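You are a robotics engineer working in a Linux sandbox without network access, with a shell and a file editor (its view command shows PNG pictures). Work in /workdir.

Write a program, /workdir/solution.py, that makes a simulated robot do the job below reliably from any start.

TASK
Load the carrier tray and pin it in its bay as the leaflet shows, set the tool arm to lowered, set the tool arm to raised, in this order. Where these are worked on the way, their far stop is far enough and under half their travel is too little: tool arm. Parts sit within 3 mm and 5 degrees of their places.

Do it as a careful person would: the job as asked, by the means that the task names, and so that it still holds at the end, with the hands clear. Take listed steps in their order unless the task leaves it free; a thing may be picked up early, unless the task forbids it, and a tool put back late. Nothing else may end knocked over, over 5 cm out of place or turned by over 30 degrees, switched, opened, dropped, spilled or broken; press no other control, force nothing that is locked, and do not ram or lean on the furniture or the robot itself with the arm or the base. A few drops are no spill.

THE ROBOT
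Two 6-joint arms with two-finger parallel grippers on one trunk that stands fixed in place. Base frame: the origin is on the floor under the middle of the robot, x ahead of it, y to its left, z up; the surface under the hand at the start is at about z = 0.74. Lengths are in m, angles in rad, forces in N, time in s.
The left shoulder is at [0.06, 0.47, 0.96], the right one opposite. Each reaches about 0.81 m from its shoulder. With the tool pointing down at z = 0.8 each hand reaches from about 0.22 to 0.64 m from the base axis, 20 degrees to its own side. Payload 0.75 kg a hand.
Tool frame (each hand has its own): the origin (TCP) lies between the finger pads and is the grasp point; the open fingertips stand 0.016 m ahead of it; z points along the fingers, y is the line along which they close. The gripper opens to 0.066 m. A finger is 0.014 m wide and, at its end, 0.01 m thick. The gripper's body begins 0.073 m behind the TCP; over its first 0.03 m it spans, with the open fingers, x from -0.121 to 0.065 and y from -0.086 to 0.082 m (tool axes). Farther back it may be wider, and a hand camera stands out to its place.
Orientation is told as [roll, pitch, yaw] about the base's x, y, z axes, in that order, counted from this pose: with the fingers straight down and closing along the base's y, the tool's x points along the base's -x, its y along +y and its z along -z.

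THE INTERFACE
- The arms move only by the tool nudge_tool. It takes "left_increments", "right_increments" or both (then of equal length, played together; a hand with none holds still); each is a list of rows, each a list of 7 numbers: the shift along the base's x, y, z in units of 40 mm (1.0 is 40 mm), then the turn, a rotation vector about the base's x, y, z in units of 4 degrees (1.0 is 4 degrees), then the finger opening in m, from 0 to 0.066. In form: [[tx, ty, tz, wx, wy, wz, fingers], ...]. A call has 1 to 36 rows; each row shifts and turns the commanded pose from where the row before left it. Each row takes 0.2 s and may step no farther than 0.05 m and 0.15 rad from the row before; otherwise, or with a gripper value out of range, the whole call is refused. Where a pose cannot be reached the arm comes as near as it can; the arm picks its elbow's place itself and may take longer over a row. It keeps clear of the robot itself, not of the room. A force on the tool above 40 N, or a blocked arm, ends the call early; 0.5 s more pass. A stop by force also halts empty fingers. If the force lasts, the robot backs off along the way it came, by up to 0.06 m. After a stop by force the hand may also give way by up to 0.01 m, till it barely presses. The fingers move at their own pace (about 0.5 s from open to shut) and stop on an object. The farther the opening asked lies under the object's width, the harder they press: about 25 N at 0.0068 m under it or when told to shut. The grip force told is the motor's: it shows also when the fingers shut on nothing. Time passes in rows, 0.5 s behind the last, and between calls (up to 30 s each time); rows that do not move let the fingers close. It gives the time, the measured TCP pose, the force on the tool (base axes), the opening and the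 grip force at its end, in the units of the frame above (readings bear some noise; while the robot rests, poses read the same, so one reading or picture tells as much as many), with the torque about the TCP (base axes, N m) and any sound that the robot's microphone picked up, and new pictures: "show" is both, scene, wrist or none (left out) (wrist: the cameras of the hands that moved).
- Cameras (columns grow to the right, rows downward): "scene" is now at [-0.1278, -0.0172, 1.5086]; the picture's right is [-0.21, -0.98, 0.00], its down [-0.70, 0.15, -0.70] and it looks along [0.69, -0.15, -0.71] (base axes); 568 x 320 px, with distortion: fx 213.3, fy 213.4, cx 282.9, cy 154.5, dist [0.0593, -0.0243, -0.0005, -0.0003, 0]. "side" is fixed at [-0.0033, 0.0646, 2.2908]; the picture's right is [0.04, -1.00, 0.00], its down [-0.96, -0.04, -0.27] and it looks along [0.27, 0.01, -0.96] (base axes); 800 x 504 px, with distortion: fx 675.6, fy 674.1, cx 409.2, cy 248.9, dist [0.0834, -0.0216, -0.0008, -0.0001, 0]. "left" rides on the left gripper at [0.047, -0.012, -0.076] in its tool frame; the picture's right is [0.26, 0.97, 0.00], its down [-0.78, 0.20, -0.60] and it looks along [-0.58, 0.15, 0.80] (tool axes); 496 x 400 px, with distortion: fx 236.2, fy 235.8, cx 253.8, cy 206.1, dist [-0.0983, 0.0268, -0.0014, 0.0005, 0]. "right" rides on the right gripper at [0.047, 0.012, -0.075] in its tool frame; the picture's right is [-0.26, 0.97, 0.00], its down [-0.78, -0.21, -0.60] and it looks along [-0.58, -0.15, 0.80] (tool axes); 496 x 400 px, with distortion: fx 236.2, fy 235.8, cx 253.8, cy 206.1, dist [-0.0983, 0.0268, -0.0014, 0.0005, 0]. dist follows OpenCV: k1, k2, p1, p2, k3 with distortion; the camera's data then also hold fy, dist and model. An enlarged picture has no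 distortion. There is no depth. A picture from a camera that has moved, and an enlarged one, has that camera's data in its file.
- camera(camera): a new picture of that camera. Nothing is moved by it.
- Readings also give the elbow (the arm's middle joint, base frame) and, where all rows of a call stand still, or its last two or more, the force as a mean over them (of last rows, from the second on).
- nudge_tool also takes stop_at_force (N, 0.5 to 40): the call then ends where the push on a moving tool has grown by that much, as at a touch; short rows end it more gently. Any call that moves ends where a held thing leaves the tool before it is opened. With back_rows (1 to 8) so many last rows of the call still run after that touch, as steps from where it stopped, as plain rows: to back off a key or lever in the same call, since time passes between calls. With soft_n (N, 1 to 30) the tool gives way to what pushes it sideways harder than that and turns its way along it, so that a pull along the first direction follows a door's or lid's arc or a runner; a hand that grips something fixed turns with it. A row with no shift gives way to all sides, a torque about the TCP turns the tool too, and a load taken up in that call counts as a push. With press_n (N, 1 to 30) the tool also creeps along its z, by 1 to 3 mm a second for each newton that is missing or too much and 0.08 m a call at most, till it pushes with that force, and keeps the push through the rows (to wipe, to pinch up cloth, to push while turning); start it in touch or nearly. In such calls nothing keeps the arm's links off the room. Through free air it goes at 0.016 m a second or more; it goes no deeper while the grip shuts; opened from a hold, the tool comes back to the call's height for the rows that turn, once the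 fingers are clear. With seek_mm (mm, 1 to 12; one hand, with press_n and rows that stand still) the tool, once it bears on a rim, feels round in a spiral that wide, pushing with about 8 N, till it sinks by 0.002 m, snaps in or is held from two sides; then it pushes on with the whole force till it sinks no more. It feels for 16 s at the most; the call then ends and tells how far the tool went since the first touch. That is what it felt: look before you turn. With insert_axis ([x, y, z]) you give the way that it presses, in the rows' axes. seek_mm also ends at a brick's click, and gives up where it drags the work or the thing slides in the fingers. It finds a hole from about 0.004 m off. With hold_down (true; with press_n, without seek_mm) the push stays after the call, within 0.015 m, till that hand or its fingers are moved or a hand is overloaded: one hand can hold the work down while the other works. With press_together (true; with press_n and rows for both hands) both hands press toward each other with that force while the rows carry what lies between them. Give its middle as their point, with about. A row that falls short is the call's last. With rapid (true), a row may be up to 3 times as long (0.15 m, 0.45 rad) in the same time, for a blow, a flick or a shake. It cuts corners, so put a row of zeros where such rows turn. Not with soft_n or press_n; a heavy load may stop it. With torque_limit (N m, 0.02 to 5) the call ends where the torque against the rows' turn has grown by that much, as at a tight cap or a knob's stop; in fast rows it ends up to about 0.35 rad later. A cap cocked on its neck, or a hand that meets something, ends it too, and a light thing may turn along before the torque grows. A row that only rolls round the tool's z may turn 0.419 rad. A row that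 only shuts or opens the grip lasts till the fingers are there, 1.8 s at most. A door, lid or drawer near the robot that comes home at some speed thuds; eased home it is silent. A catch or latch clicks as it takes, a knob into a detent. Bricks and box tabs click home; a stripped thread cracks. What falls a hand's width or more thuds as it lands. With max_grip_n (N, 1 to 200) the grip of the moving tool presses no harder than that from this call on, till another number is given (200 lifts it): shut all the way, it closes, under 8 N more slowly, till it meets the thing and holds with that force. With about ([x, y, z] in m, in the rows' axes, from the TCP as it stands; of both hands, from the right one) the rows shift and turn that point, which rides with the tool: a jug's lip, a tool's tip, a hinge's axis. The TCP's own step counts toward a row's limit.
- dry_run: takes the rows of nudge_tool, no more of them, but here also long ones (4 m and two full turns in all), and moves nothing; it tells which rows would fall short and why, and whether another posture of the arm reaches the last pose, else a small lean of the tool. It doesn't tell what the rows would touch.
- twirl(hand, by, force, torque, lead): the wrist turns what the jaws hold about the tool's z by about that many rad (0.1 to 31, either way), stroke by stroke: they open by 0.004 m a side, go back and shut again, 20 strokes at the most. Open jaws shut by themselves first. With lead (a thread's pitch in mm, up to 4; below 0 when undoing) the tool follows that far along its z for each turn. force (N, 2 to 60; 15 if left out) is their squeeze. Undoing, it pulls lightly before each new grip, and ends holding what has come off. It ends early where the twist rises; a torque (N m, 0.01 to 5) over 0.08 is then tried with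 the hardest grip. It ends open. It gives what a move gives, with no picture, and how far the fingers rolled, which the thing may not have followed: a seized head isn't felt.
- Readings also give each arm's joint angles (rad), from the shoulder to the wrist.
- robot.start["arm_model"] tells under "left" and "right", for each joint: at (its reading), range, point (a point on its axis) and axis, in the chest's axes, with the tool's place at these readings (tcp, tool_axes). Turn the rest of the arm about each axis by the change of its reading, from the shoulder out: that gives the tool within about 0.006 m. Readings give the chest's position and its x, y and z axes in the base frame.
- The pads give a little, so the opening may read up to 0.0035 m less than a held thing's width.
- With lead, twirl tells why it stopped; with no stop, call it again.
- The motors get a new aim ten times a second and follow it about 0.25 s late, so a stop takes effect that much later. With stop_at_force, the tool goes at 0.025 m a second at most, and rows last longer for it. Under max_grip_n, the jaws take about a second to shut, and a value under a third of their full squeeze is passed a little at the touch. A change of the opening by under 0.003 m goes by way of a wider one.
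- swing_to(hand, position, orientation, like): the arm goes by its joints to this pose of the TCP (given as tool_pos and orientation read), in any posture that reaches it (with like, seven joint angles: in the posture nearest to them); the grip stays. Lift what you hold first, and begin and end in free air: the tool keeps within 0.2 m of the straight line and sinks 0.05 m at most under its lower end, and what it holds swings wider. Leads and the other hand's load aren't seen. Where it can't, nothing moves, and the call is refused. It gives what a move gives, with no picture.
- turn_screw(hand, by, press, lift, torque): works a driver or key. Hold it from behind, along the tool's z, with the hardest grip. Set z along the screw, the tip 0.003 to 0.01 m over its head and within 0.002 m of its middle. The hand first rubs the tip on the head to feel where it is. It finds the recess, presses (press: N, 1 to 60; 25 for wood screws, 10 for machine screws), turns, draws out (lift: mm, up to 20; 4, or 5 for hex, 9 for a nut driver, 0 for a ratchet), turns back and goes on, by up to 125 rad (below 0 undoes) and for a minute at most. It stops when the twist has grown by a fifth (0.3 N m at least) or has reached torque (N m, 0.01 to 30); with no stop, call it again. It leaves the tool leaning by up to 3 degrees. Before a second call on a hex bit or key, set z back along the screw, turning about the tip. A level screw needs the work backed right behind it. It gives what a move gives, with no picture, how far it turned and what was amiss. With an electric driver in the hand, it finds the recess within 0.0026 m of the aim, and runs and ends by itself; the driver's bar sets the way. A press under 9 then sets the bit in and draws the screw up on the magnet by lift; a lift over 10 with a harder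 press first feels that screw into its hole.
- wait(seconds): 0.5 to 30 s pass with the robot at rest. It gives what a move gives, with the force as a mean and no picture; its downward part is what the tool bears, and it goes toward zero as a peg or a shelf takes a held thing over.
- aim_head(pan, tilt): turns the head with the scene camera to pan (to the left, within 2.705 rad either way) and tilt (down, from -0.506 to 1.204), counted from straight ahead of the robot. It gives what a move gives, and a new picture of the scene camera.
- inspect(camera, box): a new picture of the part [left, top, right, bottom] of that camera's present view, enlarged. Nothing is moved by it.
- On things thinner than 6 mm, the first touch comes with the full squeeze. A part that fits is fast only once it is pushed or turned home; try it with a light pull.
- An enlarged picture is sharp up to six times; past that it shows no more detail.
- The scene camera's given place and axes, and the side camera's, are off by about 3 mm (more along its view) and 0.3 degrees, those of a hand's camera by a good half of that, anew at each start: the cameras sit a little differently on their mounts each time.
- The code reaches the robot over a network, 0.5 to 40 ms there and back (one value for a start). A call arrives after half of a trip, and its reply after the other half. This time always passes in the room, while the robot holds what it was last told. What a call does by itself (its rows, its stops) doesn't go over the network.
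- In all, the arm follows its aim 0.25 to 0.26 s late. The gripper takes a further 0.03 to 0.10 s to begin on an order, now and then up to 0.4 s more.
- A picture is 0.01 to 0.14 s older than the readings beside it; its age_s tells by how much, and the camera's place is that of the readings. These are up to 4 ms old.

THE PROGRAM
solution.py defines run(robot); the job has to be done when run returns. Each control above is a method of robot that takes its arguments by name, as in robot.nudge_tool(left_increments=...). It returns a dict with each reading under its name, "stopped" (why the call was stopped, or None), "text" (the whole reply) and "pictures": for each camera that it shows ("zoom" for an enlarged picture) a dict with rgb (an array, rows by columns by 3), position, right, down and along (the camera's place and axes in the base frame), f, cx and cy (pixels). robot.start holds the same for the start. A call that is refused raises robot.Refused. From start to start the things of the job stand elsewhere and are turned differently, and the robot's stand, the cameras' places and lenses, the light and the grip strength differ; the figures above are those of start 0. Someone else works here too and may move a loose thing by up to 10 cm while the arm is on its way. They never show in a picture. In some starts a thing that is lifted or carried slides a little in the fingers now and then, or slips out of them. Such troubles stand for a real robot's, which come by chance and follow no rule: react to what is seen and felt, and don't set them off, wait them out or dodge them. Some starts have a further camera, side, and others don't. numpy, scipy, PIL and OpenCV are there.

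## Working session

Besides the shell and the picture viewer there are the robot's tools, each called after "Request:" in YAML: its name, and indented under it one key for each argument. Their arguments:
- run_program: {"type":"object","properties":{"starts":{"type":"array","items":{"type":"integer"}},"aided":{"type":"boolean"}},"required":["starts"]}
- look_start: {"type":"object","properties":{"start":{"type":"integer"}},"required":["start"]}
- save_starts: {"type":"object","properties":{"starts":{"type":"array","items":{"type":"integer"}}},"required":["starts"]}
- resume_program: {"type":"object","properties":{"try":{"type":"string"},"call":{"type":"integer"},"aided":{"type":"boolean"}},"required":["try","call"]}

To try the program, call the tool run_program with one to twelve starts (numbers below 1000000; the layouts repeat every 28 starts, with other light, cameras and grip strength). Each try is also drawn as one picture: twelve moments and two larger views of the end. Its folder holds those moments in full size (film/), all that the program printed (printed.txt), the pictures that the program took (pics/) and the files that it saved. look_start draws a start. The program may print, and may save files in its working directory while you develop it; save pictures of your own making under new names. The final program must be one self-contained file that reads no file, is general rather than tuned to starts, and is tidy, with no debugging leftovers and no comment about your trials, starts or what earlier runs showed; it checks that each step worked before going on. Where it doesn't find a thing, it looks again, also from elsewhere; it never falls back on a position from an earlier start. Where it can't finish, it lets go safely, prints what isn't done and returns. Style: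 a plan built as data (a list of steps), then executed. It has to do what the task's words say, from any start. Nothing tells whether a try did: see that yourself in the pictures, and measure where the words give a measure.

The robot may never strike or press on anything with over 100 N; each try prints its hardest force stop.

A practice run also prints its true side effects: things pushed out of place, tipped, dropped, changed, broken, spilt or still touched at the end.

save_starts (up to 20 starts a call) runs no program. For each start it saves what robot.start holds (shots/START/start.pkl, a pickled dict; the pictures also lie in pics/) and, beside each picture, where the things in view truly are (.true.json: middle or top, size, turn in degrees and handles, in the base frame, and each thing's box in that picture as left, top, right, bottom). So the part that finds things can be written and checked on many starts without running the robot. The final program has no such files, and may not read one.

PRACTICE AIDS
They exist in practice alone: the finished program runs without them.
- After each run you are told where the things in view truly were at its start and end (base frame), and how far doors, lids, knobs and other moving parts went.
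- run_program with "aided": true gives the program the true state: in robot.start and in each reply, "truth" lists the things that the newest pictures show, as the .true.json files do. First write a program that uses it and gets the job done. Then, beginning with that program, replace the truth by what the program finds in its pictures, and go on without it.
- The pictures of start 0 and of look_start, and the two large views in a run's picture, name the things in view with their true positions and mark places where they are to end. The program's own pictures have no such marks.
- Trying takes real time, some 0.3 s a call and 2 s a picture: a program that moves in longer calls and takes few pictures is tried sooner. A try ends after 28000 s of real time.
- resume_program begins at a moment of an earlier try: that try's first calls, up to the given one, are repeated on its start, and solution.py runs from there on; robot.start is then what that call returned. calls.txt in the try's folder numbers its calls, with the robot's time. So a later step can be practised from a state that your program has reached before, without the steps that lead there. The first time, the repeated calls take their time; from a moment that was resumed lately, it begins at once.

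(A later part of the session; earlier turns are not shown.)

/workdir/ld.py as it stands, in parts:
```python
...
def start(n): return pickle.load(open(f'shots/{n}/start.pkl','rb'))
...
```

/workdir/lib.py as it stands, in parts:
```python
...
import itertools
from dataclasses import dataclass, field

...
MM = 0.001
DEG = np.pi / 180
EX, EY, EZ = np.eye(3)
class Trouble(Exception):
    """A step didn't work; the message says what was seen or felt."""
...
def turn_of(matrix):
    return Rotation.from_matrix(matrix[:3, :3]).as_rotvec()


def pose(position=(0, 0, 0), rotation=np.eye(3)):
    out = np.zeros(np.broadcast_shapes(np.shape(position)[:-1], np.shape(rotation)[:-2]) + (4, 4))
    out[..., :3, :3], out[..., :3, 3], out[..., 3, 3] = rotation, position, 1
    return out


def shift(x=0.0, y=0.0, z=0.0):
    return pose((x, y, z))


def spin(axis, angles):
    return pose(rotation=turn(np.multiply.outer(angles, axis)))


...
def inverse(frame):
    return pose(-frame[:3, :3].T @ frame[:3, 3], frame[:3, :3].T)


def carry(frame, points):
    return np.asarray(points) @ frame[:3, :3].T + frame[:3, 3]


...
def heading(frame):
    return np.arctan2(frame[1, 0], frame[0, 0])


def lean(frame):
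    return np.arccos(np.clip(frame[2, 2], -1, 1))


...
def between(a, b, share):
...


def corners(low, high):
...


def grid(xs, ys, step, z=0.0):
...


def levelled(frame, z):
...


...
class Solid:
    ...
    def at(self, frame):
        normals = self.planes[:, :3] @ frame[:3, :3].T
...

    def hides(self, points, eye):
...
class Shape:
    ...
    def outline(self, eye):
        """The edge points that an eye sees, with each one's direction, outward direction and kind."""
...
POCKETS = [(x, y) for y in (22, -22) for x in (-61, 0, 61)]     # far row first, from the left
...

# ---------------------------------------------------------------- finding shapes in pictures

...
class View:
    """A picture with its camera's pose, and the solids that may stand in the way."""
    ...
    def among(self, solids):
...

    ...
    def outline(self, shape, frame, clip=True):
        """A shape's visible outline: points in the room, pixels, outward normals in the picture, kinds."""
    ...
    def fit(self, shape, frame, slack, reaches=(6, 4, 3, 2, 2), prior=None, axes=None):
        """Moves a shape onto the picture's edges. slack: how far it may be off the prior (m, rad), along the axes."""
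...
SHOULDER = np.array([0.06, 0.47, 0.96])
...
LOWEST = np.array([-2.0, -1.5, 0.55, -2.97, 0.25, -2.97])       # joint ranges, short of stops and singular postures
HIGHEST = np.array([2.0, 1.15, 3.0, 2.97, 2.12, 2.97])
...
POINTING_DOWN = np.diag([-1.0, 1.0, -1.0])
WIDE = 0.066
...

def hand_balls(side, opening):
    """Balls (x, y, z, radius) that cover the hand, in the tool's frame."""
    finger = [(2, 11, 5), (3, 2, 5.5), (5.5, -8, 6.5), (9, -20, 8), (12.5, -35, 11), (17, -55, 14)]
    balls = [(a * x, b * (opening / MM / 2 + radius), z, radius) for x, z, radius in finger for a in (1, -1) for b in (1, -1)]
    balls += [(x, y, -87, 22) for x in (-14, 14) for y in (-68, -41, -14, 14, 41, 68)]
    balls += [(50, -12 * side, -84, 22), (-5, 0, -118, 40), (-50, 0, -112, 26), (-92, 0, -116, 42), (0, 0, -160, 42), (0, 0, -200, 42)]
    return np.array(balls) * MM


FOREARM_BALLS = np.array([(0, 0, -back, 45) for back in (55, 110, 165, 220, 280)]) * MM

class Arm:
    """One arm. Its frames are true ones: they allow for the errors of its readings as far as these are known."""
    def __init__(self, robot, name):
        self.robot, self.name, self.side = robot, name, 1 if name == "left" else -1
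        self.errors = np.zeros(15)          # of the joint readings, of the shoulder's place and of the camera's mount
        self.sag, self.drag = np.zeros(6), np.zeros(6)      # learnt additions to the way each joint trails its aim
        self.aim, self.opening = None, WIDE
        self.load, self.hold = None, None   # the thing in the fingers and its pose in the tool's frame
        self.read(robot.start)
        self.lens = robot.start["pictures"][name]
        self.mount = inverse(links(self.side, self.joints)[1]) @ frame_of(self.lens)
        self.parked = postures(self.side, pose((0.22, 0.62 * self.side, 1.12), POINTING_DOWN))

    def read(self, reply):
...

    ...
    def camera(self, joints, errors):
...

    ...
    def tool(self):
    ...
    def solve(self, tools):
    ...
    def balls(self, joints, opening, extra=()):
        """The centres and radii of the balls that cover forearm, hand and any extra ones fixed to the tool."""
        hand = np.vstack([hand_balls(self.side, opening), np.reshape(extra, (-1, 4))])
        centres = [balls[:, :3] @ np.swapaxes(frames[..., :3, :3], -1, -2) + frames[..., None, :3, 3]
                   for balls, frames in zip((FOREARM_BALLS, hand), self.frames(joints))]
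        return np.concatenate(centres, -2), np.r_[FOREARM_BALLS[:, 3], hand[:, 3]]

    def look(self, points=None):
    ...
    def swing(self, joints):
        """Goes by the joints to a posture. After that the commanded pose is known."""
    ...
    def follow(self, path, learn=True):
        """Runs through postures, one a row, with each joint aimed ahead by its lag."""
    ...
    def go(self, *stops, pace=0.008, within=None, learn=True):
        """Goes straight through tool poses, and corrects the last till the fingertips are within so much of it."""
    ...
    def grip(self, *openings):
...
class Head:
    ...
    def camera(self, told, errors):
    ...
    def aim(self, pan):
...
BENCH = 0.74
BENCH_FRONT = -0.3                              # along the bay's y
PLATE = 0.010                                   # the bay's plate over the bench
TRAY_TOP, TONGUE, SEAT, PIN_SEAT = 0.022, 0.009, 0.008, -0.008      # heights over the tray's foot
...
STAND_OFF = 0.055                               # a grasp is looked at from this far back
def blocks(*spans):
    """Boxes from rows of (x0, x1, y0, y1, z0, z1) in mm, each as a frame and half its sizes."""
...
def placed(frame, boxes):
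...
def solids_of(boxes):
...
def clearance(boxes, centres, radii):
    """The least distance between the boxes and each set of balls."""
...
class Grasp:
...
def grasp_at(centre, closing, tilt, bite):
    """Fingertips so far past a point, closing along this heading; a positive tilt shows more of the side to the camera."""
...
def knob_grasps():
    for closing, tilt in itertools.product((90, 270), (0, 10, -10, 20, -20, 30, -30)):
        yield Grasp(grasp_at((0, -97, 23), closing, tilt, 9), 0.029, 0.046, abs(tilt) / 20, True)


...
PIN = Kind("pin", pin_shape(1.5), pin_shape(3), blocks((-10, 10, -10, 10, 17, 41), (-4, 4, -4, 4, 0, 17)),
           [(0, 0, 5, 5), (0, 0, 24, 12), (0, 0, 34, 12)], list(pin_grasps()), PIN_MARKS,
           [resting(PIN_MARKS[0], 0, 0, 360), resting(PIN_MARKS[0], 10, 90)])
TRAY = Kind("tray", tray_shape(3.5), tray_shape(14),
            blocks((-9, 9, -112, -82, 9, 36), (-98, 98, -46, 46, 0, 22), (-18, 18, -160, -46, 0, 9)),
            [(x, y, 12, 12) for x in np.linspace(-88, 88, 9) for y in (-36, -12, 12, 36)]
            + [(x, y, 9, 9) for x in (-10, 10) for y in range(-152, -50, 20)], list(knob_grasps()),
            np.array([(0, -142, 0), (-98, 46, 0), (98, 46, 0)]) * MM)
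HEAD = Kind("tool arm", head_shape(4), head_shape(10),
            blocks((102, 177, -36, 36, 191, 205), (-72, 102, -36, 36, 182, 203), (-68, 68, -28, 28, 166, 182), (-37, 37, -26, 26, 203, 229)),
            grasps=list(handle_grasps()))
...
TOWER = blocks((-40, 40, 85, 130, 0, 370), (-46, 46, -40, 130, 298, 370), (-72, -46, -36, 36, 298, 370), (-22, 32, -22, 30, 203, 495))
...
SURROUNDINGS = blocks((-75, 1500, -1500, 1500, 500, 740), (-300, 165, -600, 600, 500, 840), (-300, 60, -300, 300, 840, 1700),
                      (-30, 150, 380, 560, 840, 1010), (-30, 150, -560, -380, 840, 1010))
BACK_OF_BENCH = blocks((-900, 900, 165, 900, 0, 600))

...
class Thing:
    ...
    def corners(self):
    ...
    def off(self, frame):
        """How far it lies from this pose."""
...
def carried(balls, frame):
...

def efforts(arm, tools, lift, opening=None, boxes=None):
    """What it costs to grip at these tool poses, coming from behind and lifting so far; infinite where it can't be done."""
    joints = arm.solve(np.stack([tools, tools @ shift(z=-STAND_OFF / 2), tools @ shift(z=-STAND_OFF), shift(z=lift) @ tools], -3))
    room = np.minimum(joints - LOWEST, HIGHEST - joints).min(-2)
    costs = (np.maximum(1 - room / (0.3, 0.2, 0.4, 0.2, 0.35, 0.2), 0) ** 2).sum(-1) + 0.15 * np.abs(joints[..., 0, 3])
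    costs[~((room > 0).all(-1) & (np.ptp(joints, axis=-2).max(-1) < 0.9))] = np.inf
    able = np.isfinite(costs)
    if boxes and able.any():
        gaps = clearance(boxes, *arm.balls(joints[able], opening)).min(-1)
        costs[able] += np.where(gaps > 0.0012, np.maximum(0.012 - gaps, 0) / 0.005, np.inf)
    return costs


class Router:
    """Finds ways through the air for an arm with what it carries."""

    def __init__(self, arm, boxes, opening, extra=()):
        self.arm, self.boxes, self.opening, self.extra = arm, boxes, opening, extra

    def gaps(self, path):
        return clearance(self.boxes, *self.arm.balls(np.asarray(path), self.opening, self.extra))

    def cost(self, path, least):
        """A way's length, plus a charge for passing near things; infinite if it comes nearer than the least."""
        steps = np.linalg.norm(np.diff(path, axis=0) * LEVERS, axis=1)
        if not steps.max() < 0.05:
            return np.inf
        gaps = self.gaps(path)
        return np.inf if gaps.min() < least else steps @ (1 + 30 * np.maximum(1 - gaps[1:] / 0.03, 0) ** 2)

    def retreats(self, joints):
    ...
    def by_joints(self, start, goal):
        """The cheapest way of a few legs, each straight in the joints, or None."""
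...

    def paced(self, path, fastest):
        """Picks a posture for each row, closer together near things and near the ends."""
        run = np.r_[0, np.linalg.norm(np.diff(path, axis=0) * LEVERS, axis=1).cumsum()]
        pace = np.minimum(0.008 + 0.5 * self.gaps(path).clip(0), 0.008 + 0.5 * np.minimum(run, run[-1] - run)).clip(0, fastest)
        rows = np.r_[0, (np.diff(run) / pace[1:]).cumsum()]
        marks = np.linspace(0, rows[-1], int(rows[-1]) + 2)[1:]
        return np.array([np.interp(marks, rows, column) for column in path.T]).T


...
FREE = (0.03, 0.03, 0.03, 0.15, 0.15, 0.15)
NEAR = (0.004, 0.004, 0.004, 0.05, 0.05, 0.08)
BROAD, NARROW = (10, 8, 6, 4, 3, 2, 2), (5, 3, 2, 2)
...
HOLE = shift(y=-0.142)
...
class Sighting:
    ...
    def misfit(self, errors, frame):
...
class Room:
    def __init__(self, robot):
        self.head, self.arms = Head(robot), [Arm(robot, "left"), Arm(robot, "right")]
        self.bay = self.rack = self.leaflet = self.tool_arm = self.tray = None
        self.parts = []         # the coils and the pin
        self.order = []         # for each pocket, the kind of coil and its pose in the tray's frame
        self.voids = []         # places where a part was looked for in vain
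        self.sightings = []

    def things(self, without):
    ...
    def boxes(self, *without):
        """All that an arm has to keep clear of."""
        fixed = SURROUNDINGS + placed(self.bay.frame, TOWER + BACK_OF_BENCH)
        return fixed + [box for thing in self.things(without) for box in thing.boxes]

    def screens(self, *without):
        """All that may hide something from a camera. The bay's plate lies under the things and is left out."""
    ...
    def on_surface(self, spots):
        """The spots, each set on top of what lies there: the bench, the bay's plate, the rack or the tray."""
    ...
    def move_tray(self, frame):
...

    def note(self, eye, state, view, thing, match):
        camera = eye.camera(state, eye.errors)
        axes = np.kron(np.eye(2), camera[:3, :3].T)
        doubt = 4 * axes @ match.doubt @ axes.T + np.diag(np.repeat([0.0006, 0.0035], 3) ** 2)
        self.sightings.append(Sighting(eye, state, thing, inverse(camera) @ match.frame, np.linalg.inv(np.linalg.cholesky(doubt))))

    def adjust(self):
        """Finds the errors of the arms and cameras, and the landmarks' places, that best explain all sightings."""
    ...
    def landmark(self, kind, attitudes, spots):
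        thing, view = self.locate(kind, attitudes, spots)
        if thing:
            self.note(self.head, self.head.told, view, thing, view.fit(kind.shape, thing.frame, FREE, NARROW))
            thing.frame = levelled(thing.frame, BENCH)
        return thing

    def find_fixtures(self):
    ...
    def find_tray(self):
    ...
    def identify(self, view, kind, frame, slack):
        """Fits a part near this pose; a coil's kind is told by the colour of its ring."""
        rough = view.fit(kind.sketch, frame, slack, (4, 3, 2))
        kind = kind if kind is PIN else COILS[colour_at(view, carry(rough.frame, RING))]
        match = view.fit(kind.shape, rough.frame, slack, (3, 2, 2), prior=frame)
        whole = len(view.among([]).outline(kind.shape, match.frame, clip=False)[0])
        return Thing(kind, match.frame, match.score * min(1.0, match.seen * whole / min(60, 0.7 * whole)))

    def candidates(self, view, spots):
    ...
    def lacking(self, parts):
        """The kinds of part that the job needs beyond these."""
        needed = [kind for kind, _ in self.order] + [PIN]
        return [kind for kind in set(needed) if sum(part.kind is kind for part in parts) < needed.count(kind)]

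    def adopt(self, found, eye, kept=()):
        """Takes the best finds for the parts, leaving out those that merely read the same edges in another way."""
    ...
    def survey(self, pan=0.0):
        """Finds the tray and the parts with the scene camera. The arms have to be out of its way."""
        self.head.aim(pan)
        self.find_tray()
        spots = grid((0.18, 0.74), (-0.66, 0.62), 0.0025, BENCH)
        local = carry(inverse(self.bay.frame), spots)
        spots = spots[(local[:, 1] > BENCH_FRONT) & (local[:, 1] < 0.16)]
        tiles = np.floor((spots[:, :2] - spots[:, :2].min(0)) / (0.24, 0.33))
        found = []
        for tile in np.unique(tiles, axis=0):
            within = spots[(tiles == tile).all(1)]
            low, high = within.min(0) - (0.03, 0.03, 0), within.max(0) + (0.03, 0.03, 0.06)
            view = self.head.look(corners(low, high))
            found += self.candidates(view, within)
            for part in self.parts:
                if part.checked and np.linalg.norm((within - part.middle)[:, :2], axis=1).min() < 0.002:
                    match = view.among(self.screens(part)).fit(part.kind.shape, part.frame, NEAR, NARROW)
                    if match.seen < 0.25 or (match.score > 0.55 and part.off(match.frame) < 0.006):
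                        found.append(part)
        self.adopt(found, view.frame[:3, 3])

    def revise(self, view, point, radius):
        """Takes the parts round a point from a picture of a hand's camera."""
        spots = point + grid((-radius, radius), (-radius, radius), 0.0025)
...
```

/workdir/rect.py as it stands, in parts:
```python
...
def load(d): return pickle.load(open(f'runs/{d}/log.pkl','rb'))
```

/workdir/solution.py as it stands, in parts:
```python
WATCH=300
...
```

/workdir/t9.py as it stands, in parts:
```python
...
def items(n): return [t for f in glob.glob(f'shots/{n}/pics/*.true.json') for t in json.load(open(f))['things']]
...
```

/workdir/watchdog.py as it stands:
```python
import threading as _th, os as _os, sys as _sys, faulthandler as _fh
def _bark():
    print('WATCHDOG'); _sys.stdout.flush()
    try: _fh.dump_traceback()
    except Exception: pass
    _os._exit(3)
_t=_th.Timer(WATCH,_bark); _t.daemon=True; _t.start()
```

```bash
cd /workdir; df -h . | tail -1; python3 - <<'E'
p='src/d_arm.py'; s=open(p).read()
old=s[s.index("def hand_balls"):s.index("FOREARM_BALLS =")]
s=s.replace(old,'''def hand_balls(side):
    """Balls (x, y, z, radius) that cover the shut hand, in the tool's frame, and how far each moves with the opening."""
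    finger = [(2, 11, 5), (3, 2, 5.5), (5.5, -8, 6.5), (9, -20, 8), (12.5, -35, 11), (17, -55, 14)]
    fingers = [(a * x, b * radius, z, radius) for x, z, radius in finger for a in (1, -1) for b in (1, -1)]
    body = [(x, y, -87, 22) for x in (-14, 14) for y in (-68, -41, -14, 14, 41, 68)]
    body += [(50, -12 * side, -84, 22), (-5, 0, -118, 40), (-50, 0, -112, 26), (-92, 0, -116, 42), (0, 0, -160, 42), (0, 0, -200, 42)]
    return np.array(fingers + body) * MM, np.r_[np.sign(np.array(fingers)[:, 1]) / 2, np.zeros(len(body))]


''')
s=s.replace('''        hand = np.vstack([hand_balls(self.side, opening), np.reshape(extra, (-1, 4))])
        centres = [balls[:, :3] @ np.swapaxes(frames[..., :3, :3], -1, -2) + frames[..., None, :3, 3]
                   for balls, frames in zip((FOREARM_BALLS, hand), self.frames(joints))]
        return np.concatenate(centres, -2), np.r_[FOREARM_BALLS[:, 3], hand[:, 3]]
''','''        (hand, spread), extra = hand_balls(self.side), np.reshape(extra, (-1, 4))
        (wrist, tool), opened = self.frames(joints), hand[:, :3] + np.multiply.outer(opening, np.outer(spread, EY))
        centres = [local @ np.swapaxes(frame[..., :3, :3], -1, -2) + frame[..., None, :3, 3]
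                   for local, frame in ((FOREARM_BALLS[:, :3], wrist), (opened, tool), (extra[:, :3], tool))]
        return np.concatenate(centres, -2), np.r_[FOREARM_BALLS[:, 3], hand[:, 3], extra[:, 3]] + self.margin
''')
s=s.replace('''        self.sag, self.drag =''','''        self.margin = 0.04                  # how far the hand may be from where it is reckoned to be
        self.sag, self.drag =''',1)
open(p,'w').write(s)

p='src/e_room.py'; s=open(p).read()
old=s[s.index("def efforts("):s.index("class Router")]
s=s.replace(old,'''def strain(joints):
    """How awkward postures are; infinite for those out of range."""
    room = np.minimum(joints - LOWEST, HIGHEST - joints)
    costs = (np.maximum(1 - room / (0.3, 0.2, 0.4, 0.2, 0.35, 0.2), 0) ** 2).sum(-1) + 0.15 * np.abs(joints[..., 3])
    return np.where((room > 0).all(-1), costs, np.inf)


def efforts(arms, frames, grasps, lift, boxes=None):
    """What it costs each arm to take or leave a thing at each pose by each grasp; infinite where it can't be done."""
    tools = np.asarray(frames)[:, None] @ np.array([grasp.frame for grasp in grasps])
    tools = np.stack([tools, tools @ shift(z=-STAND_OFF / 2), tools @ shift(z=-STAND_OFF), shift(z=lift) @ tools], -3)
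    table = []
    for arm in arms:
        joints = arm.solve(tools)
        costs = np.where(np.ptp(joints, axis=-2).max(-1) < 0.9, strain(joints).max(-1), np.inf)
        able = np.isfinite(costs)
        if boxes and able.any():
            openings = np.array([[grasp.opening] for grasp in grasps])[np.nonzero(able)[1]]
            gaps = clearance(boxes, *arm.balls(joints[able], openings)).min(-1)
            costs[able] += np.where(gaps > 0.0012, np.maximum(0.012 - gaps, 0) / 0.005, np.inf)
        table.append(costs + [grasp.cost / 2 for grasp in grasps])
    return np.array(table)


''')
s=s.replace('''        gaps = self.gaps(path)
        return np.inf if gaps.min() < least else steps @ (1 + 30 * np.maximum(1 - gaps[1:] / 0.03, 0) ** 2)
''','''        centres, radii = self.arm.balls(path, self.opening, self.extra)
        gaps, height = clearance(self.boxes, centres, radii), (centres[..., 2] - radii).min(-1) - BENCH
        charge = 30 * np.maximum(1 - gaps / 0.03, 0) ** 2 + 4 * np.clip((0.095 - height) / 0.02, 0, 1)
        return np.inf if gaps.min() < least else steps @ (1 + charge[1:])
''')
s=s.replace("plus a charge for passing near things;","plus a charge for passing low or near things;")
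s=s.replace('''    def paced(self''','''    def level(self, start, goal, hold):
        """The cheapest way that keeps the load level and at one height between two of its poses, or None."""
        def way(middle, angle, share):
            stops = np.array([(*start[:2, 3], 0), (*middle, share * angle), (*goal[:2, 3], angle)])
            steps = np.vstack([np.linspace(a, b, int(np.linalg.norm((b - a) * (1, 1, 0.2)) / 0.006) + 2) for a, b in zip(stops, stops[1:])])
            frames = pose(np.c_[steps[:, :2], np.full(len(steps), goal[2, 3])]) @ spin(EZ, heading(start) + steps[:, 2])
            return self.arm.solve(frames @ inverse(hold))

        short = heading(inverse(start) @ goal)
        middles = [start[:2, 3], goal[:2, 3], *((start[:2, 3] + goal[:2, 3]) / 2 + grid((-0.12, 0.13), (-0.12, 0.13), 0.08)[:, :2])]
        ways = [way(*choice) for choice in itertools.product(middles, (short, short - np.copysign(2 * np.pi, short)), (0, 0.5, 1))]
        costs = [self.cost(path, 0.003) if np.isfinite(strain(path)).all() else np.inf for path in ways]
        return ways[np.argmin(costs)] if np.isfinite(min(costs)) else None

    def paced(self''')
s=s.replace("(0, 10, -10, 20, -20, 30, -30)):\n        yield Grasp(grasp_at((0, -97","(0, 10, -10, 20, -20, 30, -30, 40, -40)):\n        yield Grasp(grasp_at((0, -97")
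s=s.replace('''BACK_OF_BENCH = ''','''UNSURVEYED = blocks((0, 900, -900, 900, 740, 820))
BACK_OF_BENCH = ''')
open(p,'w').write(s)

p='src/f_know.py'; s=open(p).read()
s=s.replace('''        fixed = SURROUNDINGS + placed(self.bay.frame, TOWER + BACK_OF_BENCH)
''','''        fixed = SURROUNDINGS + placed(self.bay.frame, TOWER + BACK_OF_BENCH) + ([] if self.surveys else UNSURVEYED)
''')
s=s.replace('''        self.sightings = []
''','''        self.sightings, self.surveys = [], 0
''')
s=s.replace('''        needed = [kind for kind, _ in self.order] + [PIN]
        return [kind for kind in set(needed) if sum(part.kind is kind for part in parts) < needed.count(kind)]
''','''        needed = [kind for kind, _ in self.order] + [PIN]
        known = [part.kind for part in parts] + [arm.load.kind for arm in self.arms if arm.load]
        return [kind for kind in dict.fromkeys(needed) if known.count(kind) < needed.count(kind)]
''')
s=s.replace('''        self.adopt(found, view.frame[:3, 3])

''','''        self.adopt(found, view.frame[:3, 3])
        self.surveys += 1

''')
s=s.replace("def note(self, eye, state, view, thing, match):","def note(self, eye, state, thing, match):").replace("self.head.told, view, thing,","self.head.told, thing,")
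s=s.replace("        whole = len(view.among([]).outline(kind.shape, match.frame, clip=False)[0])\n        return Thing(kind, match.frame, match.score * min(1.0, match.seen * whole / min(60, 0.7 * whole)))\n",
"        return Thing(kind, match.frame, match.score * min(1.0, match.seen / 0.45))\n")
s+='''
    # -- places to be

    def viewpoints(self, arm, point, distances):
        """The postures from which an arm's camera has a clear sight of a point."""
        attitudes = np.array([spin(EZ, yaw * DEG) @ pose(rotation=POINTING_DOWN) @ spin(EY, tilt * DEG) @ spin(EX, roll * DEG)
                              for yaw in range(0, 360, 30) for tilt in (-15, 5, 25, 45) for roll in (-25, 0, 25)])
        joints = arm.solve(np.vstack([pose(point) @ attitudes @ pose(-carry(arm.mount, (0, -0.12 * far, far))) for far in distances]))
        joints = joints[strain(joints) < 0.8]
        joints = joints[clearance(self.boxes(), *arm.balls(joints, WIDE)) > 0.015]
        eyes, solids = arm.camera(joints, arm.errors)[:, :3, 3], solids_of(placed(self.bay.frame, TOWER) + self.tool_arm.boxes + self.leaflet.boxes)
        return joints[~np.any([solid.hides(eyes, point) for solid in solids], axis=0)]

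    def free_places(self, thing, avoid):
        """Upright poses on the bench or the bay's plate where there is room for a thing."""
        spots = self.on_surface(carry(self.bay.frame, grid((-0.48, 0.49), (-0.25, 0.0), 0.04)))
        frames = (pose(spots[spots[:, 2] < BENCH + 1.5 * PLATE])[:, None] @ spin(EZ, np.arange(0, 360, 30) * DEG)).reshape(-1, 4, 4)
        balls = carried(thing.kind.balls, np.eye(4))
        centres = balls[:, :3] @ frames[:, :3, :3].swapaxes(1, 2) + frames[:, None, :3, 3]
        free = clearance(self.boxes(thing, *self.riders()) + list(avoid), centres + 0.012 * EZ, balls[:, 3]) > 0.009
        for aside in corners((-0.022, -0.022), (0.022, 0.022)):
            probes = centres.reshape(-1, 3) + (*aside, 0)
            level = self.on_surface(probes)[:, 2] - 10 * (carry(inverse(self.bay.frame), probes)[:, 1] < BENCH_FRONT)
            free &= (np.abs(level.reshape(len(frames), -1) - frames[:, 2:3, 3]) < 0.003).all(1)
        others = [box for part in self.parts if part is not thing for box in part.boxes]
        return frames[free & (clearance(others, centres, balls[:, 3]) > 0.025 if others else True)]
'''
open(p,'w').write(s)
E
cat > src/g_job.py <<'E'


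# ---------------------------------------------------------------- the job

LIFT, HOVER = 0.02, 0.045           # how far a thing is raised when taken, and from how high it is put in its place
TRAY_HEIGHT = BENCH + 0.026         # of the tray's foot while it is carried
ENTRY = shift(y=-0.135, z=PLATE)    # the tray on the plate before the guides, in the bay's frame
HOME = shift(z=PLATE)
CORRIDOR = blocks((-135, 135, -330, 60, 0, 60))
STROKE = 0.08                       # of the tool arm
IN_HAND = (0.003, 0.001, 0.003, 0.04, 0.15, 0.04)       # slack of a held thing, in the tool's axes
ON_BENCH = (0.005, 0.005, 0.002, 0.008, 0.008, 0.04)


@dataclass
class Hop:
    """One way to move a thing: to its place, or to a resting place on the way there."""
    cost: float
    thing: Thing
    arm: Arm
    grasp: Grasp
    goal: np.ndarray
    final: bool


@dataclass
class Step:
    name: str
    act: Callable
    done: Callable
    tries: int = 9


class Job:
    def __init__(self, robot):
        self.room = Room(robot)
        self.arms = self.room.arms
        self.achieved = set()       # steps that leave no trace in the room's state

    # -- moving an arm

    def router(self, arm, opening, load=None, hold=None):
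        extra, riders = [], self.room.riders() if load is self.room.tray else []
        for thing in [load] + riders if load else []:
            extra.append(carried(thing.kind.balls, hold @ inverse(load.frame) @ thing.frame))
        return Router(arm, self.room.boxes(load, *riders), opening, np.vstack(extra) if extra else ())

    def travel(self, arm, joints, opening=None):
        """Takes an arm through the air to a posture, once the other one is out of the way."""
        for other in self.arms:
            if other is not arm and np.abs(other.joints - other.parked).max() > 0.15:
                self.route(other, other.parked)
        self.route(arm, joints, opening)

    def route(self, arm, joints, opening=None):
        router = self.router(arm, max(arm.gap, opening or 0), arm.load, arm.hold)
        path = router.by_joints(arm.joints, joints)
        if path is None:
            raise Trouble(f"there is no clear way for the {arm.name} arm")
        arm.opening = opening or arm.opening
        arm.follow(router.paced(path, 0.035 if arm.load else 0.05))

    def withdraw(self):
        for arm in self.arms:
            if np.abs(arm.joints - arm.parked).max() > 0.15:
                self.route(arm, arm.parked)

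    # -- getting to know the room

    def clear_view(self):
        for arm in self.arms:
            arm.swing(arm.parked)
        self.achieved.add("clear view")

    def pan(self):
        """The head looks ahead at first, and to either side when it has to look again."""
        self.looks = getattr(self, "looks", 0)
        return (0.0, 0.3, -0.3)[self.looks % 3]

    def find_bay(self):
        self.room.head.aim(self.pan())
        self.room.find_fixtures()

    def read_leaflet(self):
        self.room.read_leaflet()

    def calibrate(self, arm):
        """Looks at landmarks from several postures, to learn how far the arm's readings are off."""
        room = self.room
        self.withdraw()
        room.sightings = [each for each in room.sightings if each.eye is not arm and each.thing is not room.tray]
        view = room.find_tray()
        near = min((room.tray, room.rack), key=lambda thing: np.linalg.norm(thing.middle - SHOULDER * (1, arm.side, 1)))
        if near is room.tray:
            room.note(room.head, room.head.told, near, view.fit(TRAY.shape, near.frame, FREE, NARROW))
        visited, count = [arm.parked], 0
        for thing in (near, near, near, room.bay, near, near, room.bay, near, near, near):
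            options = room.viewpoints(arm, thing.middle, (0.24, 0.3))
            if count == 7 or not len(options):
                continue
            novelty = np.linalg.norm((options[:, None] - np.array(visited)) * (1.5, 1, 1, 1, 1, 0.5), axis=2).min(1)
            visited.append(options[np.argmax(novelty - strain(options) if count else -strain(options))])
            self.travel(arm, visited[-1], WIDE)
            view = arm.look().among(room.screens(thing))
            match = self.seek(view, thing, 0.07 if count < 2 else 0.03, FREE)
            if match.score > 0.55 and match.seen > 0.4:
                room.note(arm, arm.joints, thing, match)
                room.adjust()
                count += 1
                arm.margin = 0.04 / 2 ** count
        misfits = [np.linalg.norm(each.misfit(arm.errors, each.thing.frame)) for each in room.sightings if each.eye is arm]
        if count < 5 or sorted(misfits)[-2] > 6:
            raise Trouble(f"the {arm.name} hand's pictures don't agree with each other")
        arm.margin = 0.0
        self.achieved.add(arm.name)

    @staticmethod
    def seek(view, thing, radius, slack):
        """Finds a large thing in a hand's picture, up to so far from where it is expected."""
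        spots = thing.frame[:3, 3] + grid((-radius, radius), (-radius, radius), 0.003)
        attitudes = spin(EZ, heading(thing.frame) + np.arange(-9, 10, 3) * DEG)
        frames = [thing.frame] + view.search(thing.kind.sketch, attitudes, spots, 2.5, 4, 0.01)
        return max((view.fit(thing.kind.shape, frame, slack, BROAD) for frame in frames), key=lambda match: match.score * match.seen ** 0.3)

    def overlook(self, point, radius):
        """Looks at the parts round a point from above, with the nearer hand that can."""
        for arm in sorted(self.arms, key=lambda arm: -arm.side * point[1]):
            options = self.room.viewpoints(arm, point, (0.22, 0.27))
            if len(options) and not arm.load:
                steepness = -arm.camera(options, arm.errors)[:, 2, 2]
                self.travel(arm, options[np.argmax(steepness - strain(options))], WIDE)
                return self.room.revise(arm.look(), point, radius)

    def survey(self):
        self.withdraw()
        self.room.survey(self.pan())
        self.achieved.add("survey")

    def search(self):
        """Looks closer at doubtful parts, and with the hands' cameras all over the bench for missing ones."""
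        room = self.room
        for part in [part for part in self.loose() if part.doubtful]:
            self.overlook(carry(part.frame, part.kind.marks[0]), 0.04)
            if not any(other.checked and other.kind is part.kind and np.linalg.norm(other.middle - part.middle) < 0.05 for other in room.parts):
                room.voids.append(part.middle)
            room.parts = [other for other in room.parts if other is not part]
        for x, y in itertools.product((0, 0.2, -0.2, 0.4, -0.4), (0.02, -0.19)):
            if room.lacking(room.parts):
                self.overlook(carry(room.bay.frame, (x, y, 0.02)), 0.15)
        if room.lacking(room.parts):
            raise Trouble(f"a {room.lacking(room.parts)[0].name} isn't in sight")

    # -- what is in its place

    def occupant(self, kind, local):
        frame = self.room.tray.frame @ local
        return next((part for part in self.room.parts if part.kind is kind and part.off(frame) < 0.003), None)

    def seated(self):
        return [coil for coil in itertools.starmap(self.occupant, self.room.order) if coil]

    def pinned(self):
        return self.occupant(PIN, HOLE @ shift(z=PIN_SEAT))

    def loose(self):
        placed_parts = self.seated() + [self.pinned()]
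        return [part for part in self.room.parts if part not in placed_parts]

    def tray_in_bay(self):
        return inverse(self.room.bay.frame) @ self.room.tray.frame

    def tray_before_bay(self):
        local = self.tray_in_bay()
        return abs(local[0, 3]) < 0.012 and -0.15 < local[1, 3] < 0.005 and abs(heading(local)) < 8 * DEG

    def tray_home(self):
        return self.room.tray.off(self.room.bay.frame @ HOME @ shift(z=self.tray_in_bay()[2, 3] - PLATE)) < 0.003

    def in_the_way(self):
        corridor = placed(self.room.bay.frame, CORRIDOR)
        return [part for part in self.loose() if clearance(corridor, part.corners[None], 0)[0] < 0.001]

    # -- planning how to move a thing

    def direct_hops(self, thing, goals):
        grasps = [grasp for grasp in thing.kind.grasps if grasp.fine]
        boxes = self.router(self.arms[0], 0, thing, np.eye(4)).boxes
        costs = efforts(self.arms, [thing.frame], grasps, LIFT, boxes) + efforts(self.arms, goals, grasps, HOVER, boxes)
        return [Hop(costs[a, k, g], thing, self.arms[a], grasps[g], goals[k], True) for a, k, g in np.argwhere(np.isfinite(costs))]

    def relay_hops(self, thing, goals, avoid=()):
        """Ways to a resting place from which the thing is easier to bring to one of the goals."""
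        def onward(costs, places):
            fine = costs + [0 if grasp.fine else np.inf for grasp in grasps]
            far = np.linalg.norm(places[:, :3, 3] - goals[0][:3, 3], axis=1)
            return np.minimum((fine + give).min((0, 2)), 10 + 20 * far + fine.min((0, 2)))

        grasps, places = thing.kind.grasps, self.room.free_places(thing, avoid)
        boxes = self.router(self.arms[0], 0, thing, np.eye(4)).boxes
        take = efforts(self.arms, [thing.frame], grasps, LIFT, boxes)
        if not len(places) or not np.isfinite(take).any():
            return []
        useful = sorted({*np.argsort(take[:, 0], 1)[:, :14].ravel(), *(k for k, grasp in enumerate(grasps) if grasp.fine and k < 400)})
        grasps, take = [grasps[k] for k in useful], take[..., useful]
        give = efforts(self.arms, goals, grasps, HOVER, boxes).min(1, keepdims=True)
        rough = efforts(self.arms, places, grasps, LIFT)
        places = places[np.argsort((take + rough).min((0, 2)) + onward(rough, places))[:60]]
        rest = efforts(self.arms, places, grasps, LIFT, boxes)
        moved = np.linalg.norm(places[:, :3, 3] - thing.frame[:3, 3], axis=1)
        costs = take + rest + (3 + onward(rest, places) + moved)[:, None]
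        return [Hop(costs[a, k, g], thing, self.arms[a], grasps[g], places[k], False) for a, k, g in np.argwhere(np.isfinite(costs))]

    def open_hop(self, hops):
        """The cheapest of the hops for which there is a way to the thing and on with it, or None."""
        failed = []
        for hop in sorted(hops, key=lambda hop: hop.cost):
            arm, grasp, thing = hop.arm, hop.grasp, hop.thing
            if len(failed) > 10 or failed.count((arm, grasp, thing)) > 1:
                continue
            loaded, hold = self.router(arm, grasp.width, thing, inverse(grasp.frame)), inverse(grasp.frame)
            if thing is self.room.tray:
                way = loaded.level(thing.frame, levelled(hop.goal, TRAY_HEIGHT), hold)
            else:
                way = loaded.by_joints(*arm.solve(np.array([shift(z=LIFT) @ thing.frame, shift(z=HOVER if hop.final else LIFT) @ hop.goal]) @ grasp.frame))
            if way is not None and self.router(arm, grasp.opening).by_joints(
                    arm.joints, arm.solve(thing.frame @ grasp.frame @ shift(z=-STAND_OFF))) is not None:
                return hop
            failed.append((arm, grasp, thing))
        return None

    def choose(self, errands, avoid=()):
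        """The best hop for any of these things, each with its goals."""
        direct = [hop for thing, goals in errands for hop in self.direct_hops(thing, goals)]
        hop = self.open_hop([hop for hop in direct if hop.cost < 4.5])
        for thing, goals in errands:
            hop = hop or self.open_hop([hop for hop in direct if hop.thing is thing] + self.relay_hops(thing, goals, avoid))
        if not hop:
            raise Trouble(f"there is no way to get at the {errands[0][0].kind.name}")
        return hop

    # -- taking and leaving

    def measure(self, view, thing, slack=NEAR):
        match = view.among(self.room.screens(thing)).fit(thing.kind.shape, thing.frame, slack, BROAD)
        if match.score < 0.5:
            raise Trouble(f"the {thing.kind.name} isn't where it was")
        return match.frame

    def measure_tray(self, view, arm):
        tray = self.room.tray
        held = [solid.at(arm.tool @ arm.hold) for solid in arm.load.kind.shape.solids] if arm.load else []
        level = BENCH + PLATE * (tray.frame[2, 3] > BENCH + PLATE / 2)
        match = view.among(held + self.room.screens(tray)).fit(TRAY.shape, tray.frame, ON_BENCH, BROAD, prior=levelled(tray.frame, level))
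        if match.score < 0.55:
            raise Trouble("the tray isn't where it was")
        self.room.move_tray(match.frame)

    def measure_hold(self, view, arm, grasp):
        """Finds how the load sits in the fingers, which it may have slid in."""
        if abs(arm.gap - grasp.width) > 0.0045:
            raise Trouble(f"the {arm.load.kind.name} is no longer held as it was")
        shape, view = arm.load.kind.shape, view.among(self.room.screens(arm.load))
        slips = [np.eye(4)] + [shift(x, 0, z) @ spin(EY, angle * DEG) for x in (0, 0.004, -0.004) for z in (0, 0.004) for angle in (0, 10, -10, 20, -20)]
        matches = []
        for slip in slips:
            matches.append(view.fit(shape, arm.tool @ slip @ arm.hold, IN_HAND, BROAD, axes=arm.tool[:3, :3]))
            if matches[0].score > 0.7:
                break
        match = max(matches, key=lambda match: match.score)
        if match.score < 0.45:
            raise Trouble(f"the {arm.load.kind.name} can't be made out in the fingers")
        arm.hold = inverse(arm.tool) @ match.frame

    def take(self, hop):
        """Grips a thing after two looks at it. Gives False if it was found so far off that a new plan is needed."""
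        room, arm, grasp, thing = self.room, hop.arm, hop.grasp, hop.thing
        self.travel(arm, arm.solve(thing.frame @ grasp.frame @ shift(z=-STAND_OFF)), grasp.opening)
        view, expected = arm.look(), thing.frame
        if thing is room.tray:
            self.measure_tray(view, arm)
        else:
            room.revise(view, carry(thing.frame, thing.kind.marks[0]), 0.03)
            finds = [part for part in room.parts if part.kind is thing.kind and part.checked and np.linalg.norm(part.middle - thing.middle) < 0.05]
            if not finds:
                room.voids.append(thing.middle)
                raise Trouble(f"the {thing.kind.name} isn't where it was")
            hop.thing = thing = min(finds, key=lambda part: part.off(expected))
        boxes = self.router(arm, 0, thing, np.eye(4)).boxes
        if thing.off(expected) > 0.02 or not np.isfinite(efforts([arm], [thing.frame], [grasp], LIFT, boxes)).all():
            return False
        arm.go(thing.frame @ grasp.frame @ shift(z=-STAND_OFF), thing.frame @ grasp.frame @ shift(z=-STAND_OFF / 2))
        if thing is room.tray:
            self.measure_tray(arm.look(), arm)
        else:
            thing.frame = self.measure(arm.look(thing.middle + 1.3 * (thing.corners - thing.middle)), thing)
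        arm.go(thing.frame @ grasp.frame @ shift(z=-STAND_OFF / 2), thing.frame @ grasp.frame, pace=0.005, within=0.0015)
        arm.grip(0.0, 0.0)
        if abs(arm.gap - grasp.width) > 0.0045:
            self.let_go(arm, grasp.opening)
            raise Trouble(f"the fingers didn't close on the {thing.kind.name}")
        arm.load, arm.hold = thing, inverse(arm.tool) @ thing.frame
        room.parts = [part for part in room.parts if part is not thing]
        return True

    def let_go(self, arm, opening):
        """Opens the fingers and backs off along them."""
        thing, frame = arm.load, arm.tool @ arm.hold if arm.load else None
        arm.load = None
        arm.grip(opening, opening)
        if thing is self.room.tray:
            self.room.move_tray(frame)
        elif thing and thing is not self.room.tool_arm:
            thing.frame = frame
            self.room.parts.append(thing)
        arm.go(arm.tool @ shift(z=-STAND_OFF), pace=0.007)

    def set_down(self, arm, grasp, goal):
        """Stands the load on a surface that it hangs over."""
        self.measure_hold(arm.look(), arm, grasp)
        thing = arm.load
        arm.go(shift(z=0.012) @ goal @ inverse(arm.hold), shift(z=0.005) @ goal @ inverse(arm.hold), pace=0.005, within=0.0015)
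        arm.go(shift(z=-0.002) @ goal @ inverse(arm.hold), pace=0.002, learn=False)
        self.let_go(arm, grasp.opening)
        if thing is self.room.tray:
            self.room.move_tray(levelled(thing.frame, goal[2, 3]))
            self.measure_tray(arm.look(), arm)
        else:
            thing.frame = self.measure(arm.look(), thing)

    def insert(self, arm, grasp, local, rim):
        """Fits the load into the tray at this pose in the tray's frame; rim is the height of the opening over the tray's foot."""
        def tool_for(height):
            return tray.frame @ shift(z=height - local[2, 3]) @ local @ inverse(arm.hold)

        def look(points=None):
            view = arm.look(points)
            self.measure_hold(view, arm, grasp)
            self.measure_tray(view, arm)

        def miss():
            feet = carry(inverse(tray.frame) @ arm.tool @ arm.hold, thing.kind.marks) - carry(local, thing.kind.marks)
            return np.linalg.norm(feet[thing.kind.marks[:, 2] == 0, :2], axis=1).max()

        def height():
            return (inverse(tray.frame) @ arm.tool @ arm.hold)[2, 3]

        thing, tray = arm.load, self.room.tray
        surroundings = carry(local, corners((-0.04, -0.025, 0.01), (0.04, 0.025, 0.065)))
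        self.travel(arm, arm.solve(tool_for(local[2, 3] + HOVER)))
        look()
        arm.go(tool_for(local[2, 3] + HOVER))
        for _ in range(3):
            for attempt in range(4):
                arm.go(tool_for(rim + 0.008), tool_for(rim + 0.003), pace=0.004) if attempt == 0 else arm.go(tool_for(rim + 0.003), pace=0.004)
                look(carry(tray.frame, surroundings))
                if miss() < 0.0006 and height() < rim + 0.006:
                    break
            arm.go(tool_for(rim - 0.005), pace=0.002, learn=False)
            if height() < rim - 0.002:
                break
            arm.go(tool_for(rim + 0.008), pace=0.004, learn=False)
        else:
            raise Trouble(f"the {thing.kind.name} doesn't go in")
        arm.go(tool_for(local[2, 3] - 0.001), pace=0.003, learn=False)
        self.let_go(arm, grasp.opening)
        view = arm.look(carry(tray.frame, surroundings))
        self.measure_tray(view, arm)
        thing.frame = self.measure(view, thing)
        if thing.off(tray.frame @ local) > 0.003:
            raise Trouble(f"the {thing.kind.name} doesn't sit right")

    def move(self, hop, rim=None):
        """Carries out a hop."""
        room, arm = self.room, hop.arm
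        local = inverse(room.tray.frame) @ hop.goal
        if not self.take(hop):
            return
        self.achieved.discard("check")
        if arm.load is room.tray:
            arm.go(levelled(room.tray.frame, TRAY_HEIGHT) @ inverse(arm.hold), pace=0.004, learn=False)
            self.measure_hold(arm.look(), arm, hop.grasp)
            router = self.router(arm, arm.gap, arm.load, arm.hold)
            path = router.level(arm.tool @ arm.hold, levelled(hop.goal, TRAY_HEIGHT), arm.hold)
            if path is None:
                raise Trouble("there is no clear way for the tray")
            arm.follow(router.paced(path, 0.014))
            return self.set_down(arm, hop.grasp, hop.goal)
        arm.go(shift(z=LIFT) @ arm.tool, pace=0.005)
        if hop.final:
            return self.insert(arm, hop.grasp, local, rim)
        self.travel(arm, arm.solve(shift(z=LIFT) @ hop.goal @ inverse(arm.hold)))
        self.set_down(arm, hop.grasp, hop.goal)

    # -- the steps

    def load_coil(self):
        room = self.room
        errands = []
        for coil in self.loose():
            others = [box for part in room.parts if part is not coil for box in part.boxes]
            goals = [room.tray.frame @ local for kind, local in room.order if kind is coil.kind]
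            goals = [goal for goal in goals if clearance(others, carry(goal, [[(x, 0, 0.022) for x in (-0.02, 0, 0.02)]]), 0)[0] > 0.008]
            if goals:
                errands.append((coil, goals))
        if not errands:
            raise Trouble("no coil is left for the empty pockets")
        self.move(self.choose(errands), TRAY_TOP)

    def pin_goals(self, tray_frame):
        return list(tray_frame @ HOLE @ shift(z=PIN_SEAT) @ spin(EZ, np.arange(0, 360, 15) * DEG))

    def clear_corridor(self):
        room = self.room
        avoid = placed(room.bay.frame, blocks((-170, 600 * 0 + 170, -400, 100, 0, 60), (-600, 0, -400, 100, 0, 60)))
        hop = self.open_hop(self.relay_hops(self.in_the_way()[0], self.pin_goals(room.bay.frame @ HOME), avoid))
        if not hop:
            raise Trouble("there is no way to get at what lies in the tray's way")
        self.move(hop)

    def bring_tray(self):
        self.move(self.choose([(self.room.tray, [self.room.bay.frame @ ENTRY])]))

    def slide_tray(self):
        room, tray = self.room, self.room.tray
        boxes = room.boxes(tray, *room.riders())
        costs = efforts(self.arms, [tray.frame, room.bay.frame @ HOME], TRAY.grasps, 0.0, boxes).sum(1)
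        if not np.isfinite(costs).any():
            raise Trouble("neither hand can slide the tray")
        a, g = np.unravel_index(costs.argmin(), costs.shape)
        hop = Hop(0.0, tray, self.arms[a], TRAY.grasps[g], room.bay.frame @ HOME, True)
        arm = hop.arm
        if not self.take(hop):
            return
        for depth in (max(self.tray_in_bay()[1, 3], -0.135), -0.07, -0.012, 0.003):
            view = arm.look()
            self.measure_hold(view, arm, hop.grasp)
            room.move_tray(arm.tool @ arm.hold)
            bay = self.measure(view, room.bay, ON_BENCH)
            if depth > self.tray_in_bay()[1, 3] - 0.002:
                arm.go(bay @ HOME @ shift(y=depth) @ inverse(arm.hold), pace=0.005, learn=False)
        self.let_go(arm, hop.grasp.opening)
        self.achieved.discard("survey")

    def pin_tray(self):
        pin = next(part for part in self.room.parts if part.kind is PIN)
        self.move(self.choose([(pin, self.pin_goals(self.room.tray.frame))]), TONGUE)

    def tool_arm_depth(self):
        """How far the tool arm is down, by the scene camera."""
        room, tool_arm = self.room, self.room.tool_arm
        raised, lowered = room.bay.frame, room.bay.frame @ shift(z=-STROKE)
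        view = room.head.look(np.vstack([Thing(HEAD, frame).corners for frame in (raised, lowered)]))
        view = view.among(room.screens(tool_arm))
        match = max((view.fit(HEAD.shape, between(raised, lowered, share), (0.001, 0.001, 0.01, 0.003, 0.003, 0.003), BROAD[1:])
                     for share in np.linspace(0, 1, 9)), key=lambda match: match.score)
        if match.score < 0.45:
            raise Trouble("the tool arm isn't in sight")
        return raised[2, 3] - match.frame[2, 3]

    def take_handle(self):
        room, tool_arm = self.room, self.room.tool_arm
        tool_arm.frame = room.bay.frame @ shift(z=-self.tool_arm_depth())
        costs = efforts(self.arms, [room.bay.frame @ shift(z=z) for z in (0.008, -STROKE / 2, -STROKE - 0.008)], HEAD.grasps, 0.0,
                        room.boxes(tool_arm)).sum(1)
        body = tool_arm.boxes[1:]
        for a, g in zip(*np.unravel_index(np.argsort(costs, axis=None)[:12], costs.shape)):
            arm, grasp = self.arms[a], HEAD.grasps[g]
            if np.isfinite(costs[a, g]) and clearance(body, *arm.balls(arm.solve(tool_arm.frame @ grasp.frame), grasp.opening)) > 0.008:
                break
        else:
            raise Trouble("neither hand can work the tool arm")
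        self.travel(arm, arm.solve(tool_arm.frame @ grasp.frame @ shift(z=-STAND_OFF)), grasp.opening)
        frame = self.measure(arm.look(), tool_arm, (0.004, 0.004, 0.004, 0.01, 0.01, 0.01))
        arm.go(frame @ grasp.frame @ shift(z=-STAND_OFF), frame @ grasp.frame, pace=0.006, within=0.0015)
        arm.grip(0.0, 0.0)
        if abs(arm.gap - grasp.width) > 0.0045:
            self.let_go(arm, grasp.opening)
            raise Trouble("the fingers didn't close on the handle")
        arm.load, arm.hold = tool_arm, inverse(arm.tool) @ tool_arm.frame
        return arm

    def set_tool_arm(self, name, depth):
        room = self.room
        arm = next((arm for arm in self.arms if arm.load is room.tool_arm), None) or self.take_handle()
        sense, beyond = (1 if depth else -1), 0.003
        for _ in range(4):
            arm.go(room.bay.frame @ shift(z=-depth - sense * beyond) @ inverse(arm.hold), pace=0.006, learn=False)
            room.tool_arm.frame = room.bay.frame @ shift(z=-self.tool_arm_depth())
            short = sense * (depth - room.bay.frame[2, 3] + room.tool_arm.frame[2, 3])
            if short < 0.003:
                return self.achieved.add(name)
            beyond = min(beyond + short, 0.02)
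        raise Trouble(f"the tool arm stops {short / MM:.0f} mm short")

    def finish(self):
        for arm in self.arms:
            if arm.load is self.room.tool_arm:
                self.let_go(arm, 0.036)
        self.survey()
        if self.tool_arm_depth() > 0.005:
            self.achieved.discard("raised")
        self.achieved.add("finish")

    def check_load(self):
        self.survey()
        self.achieved.add("check")

    def free_hands(self):
        """Stands a part that is still in a hand on a free place."""
        arm = next(arm for arm in self.arms if arm.load)
        grasp = Grasp(inverse(arm.hold), arm.gap, arm.gap + 0.016, 0.0, False)
        places = self.room.free_places(arm.load, ())
        costs = efforts([arm], places, [grasp], LIFT, self.room.boxes())[0, :, 0]
        if not np.isfinite(costs).any():
            raise Trouble(f"there is no place for the {arm.load.kind.name}")
        goal = places[costs.argmin()]
        self.travel(arm, arm.solve(shift(z=LIFT) @ goal @ grasp.frame))
        self.set_down(arm, grasp, goal)

    def recover(self):
        """Gets the hands out of whatever they were at, so that the room can be looked at afresh."""
        room = self.room
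        self.achieved -= {"survey", "finish"}
        for arm in self.arms:
            if arm.load and arm.gap < 0.0025:
                arm.load = None
            if arm.load is room.tray and arm.load:
                frame = arm.tool @ arm.hold
                level = room.on_surface(carry(frame, corners((-0.098, -0.16, 0), (0.098, 0.046, 0))))[:, 2].max()
                arm.go(shift(z=min(level, BENCH + PLATE) - frame[2, 3]) @ arm.tool, pace=0.003, learn=False)
            if arm.load in (room.tray, room.tool_arm) and arm.load:
                self.let_go(arm, 0.046)
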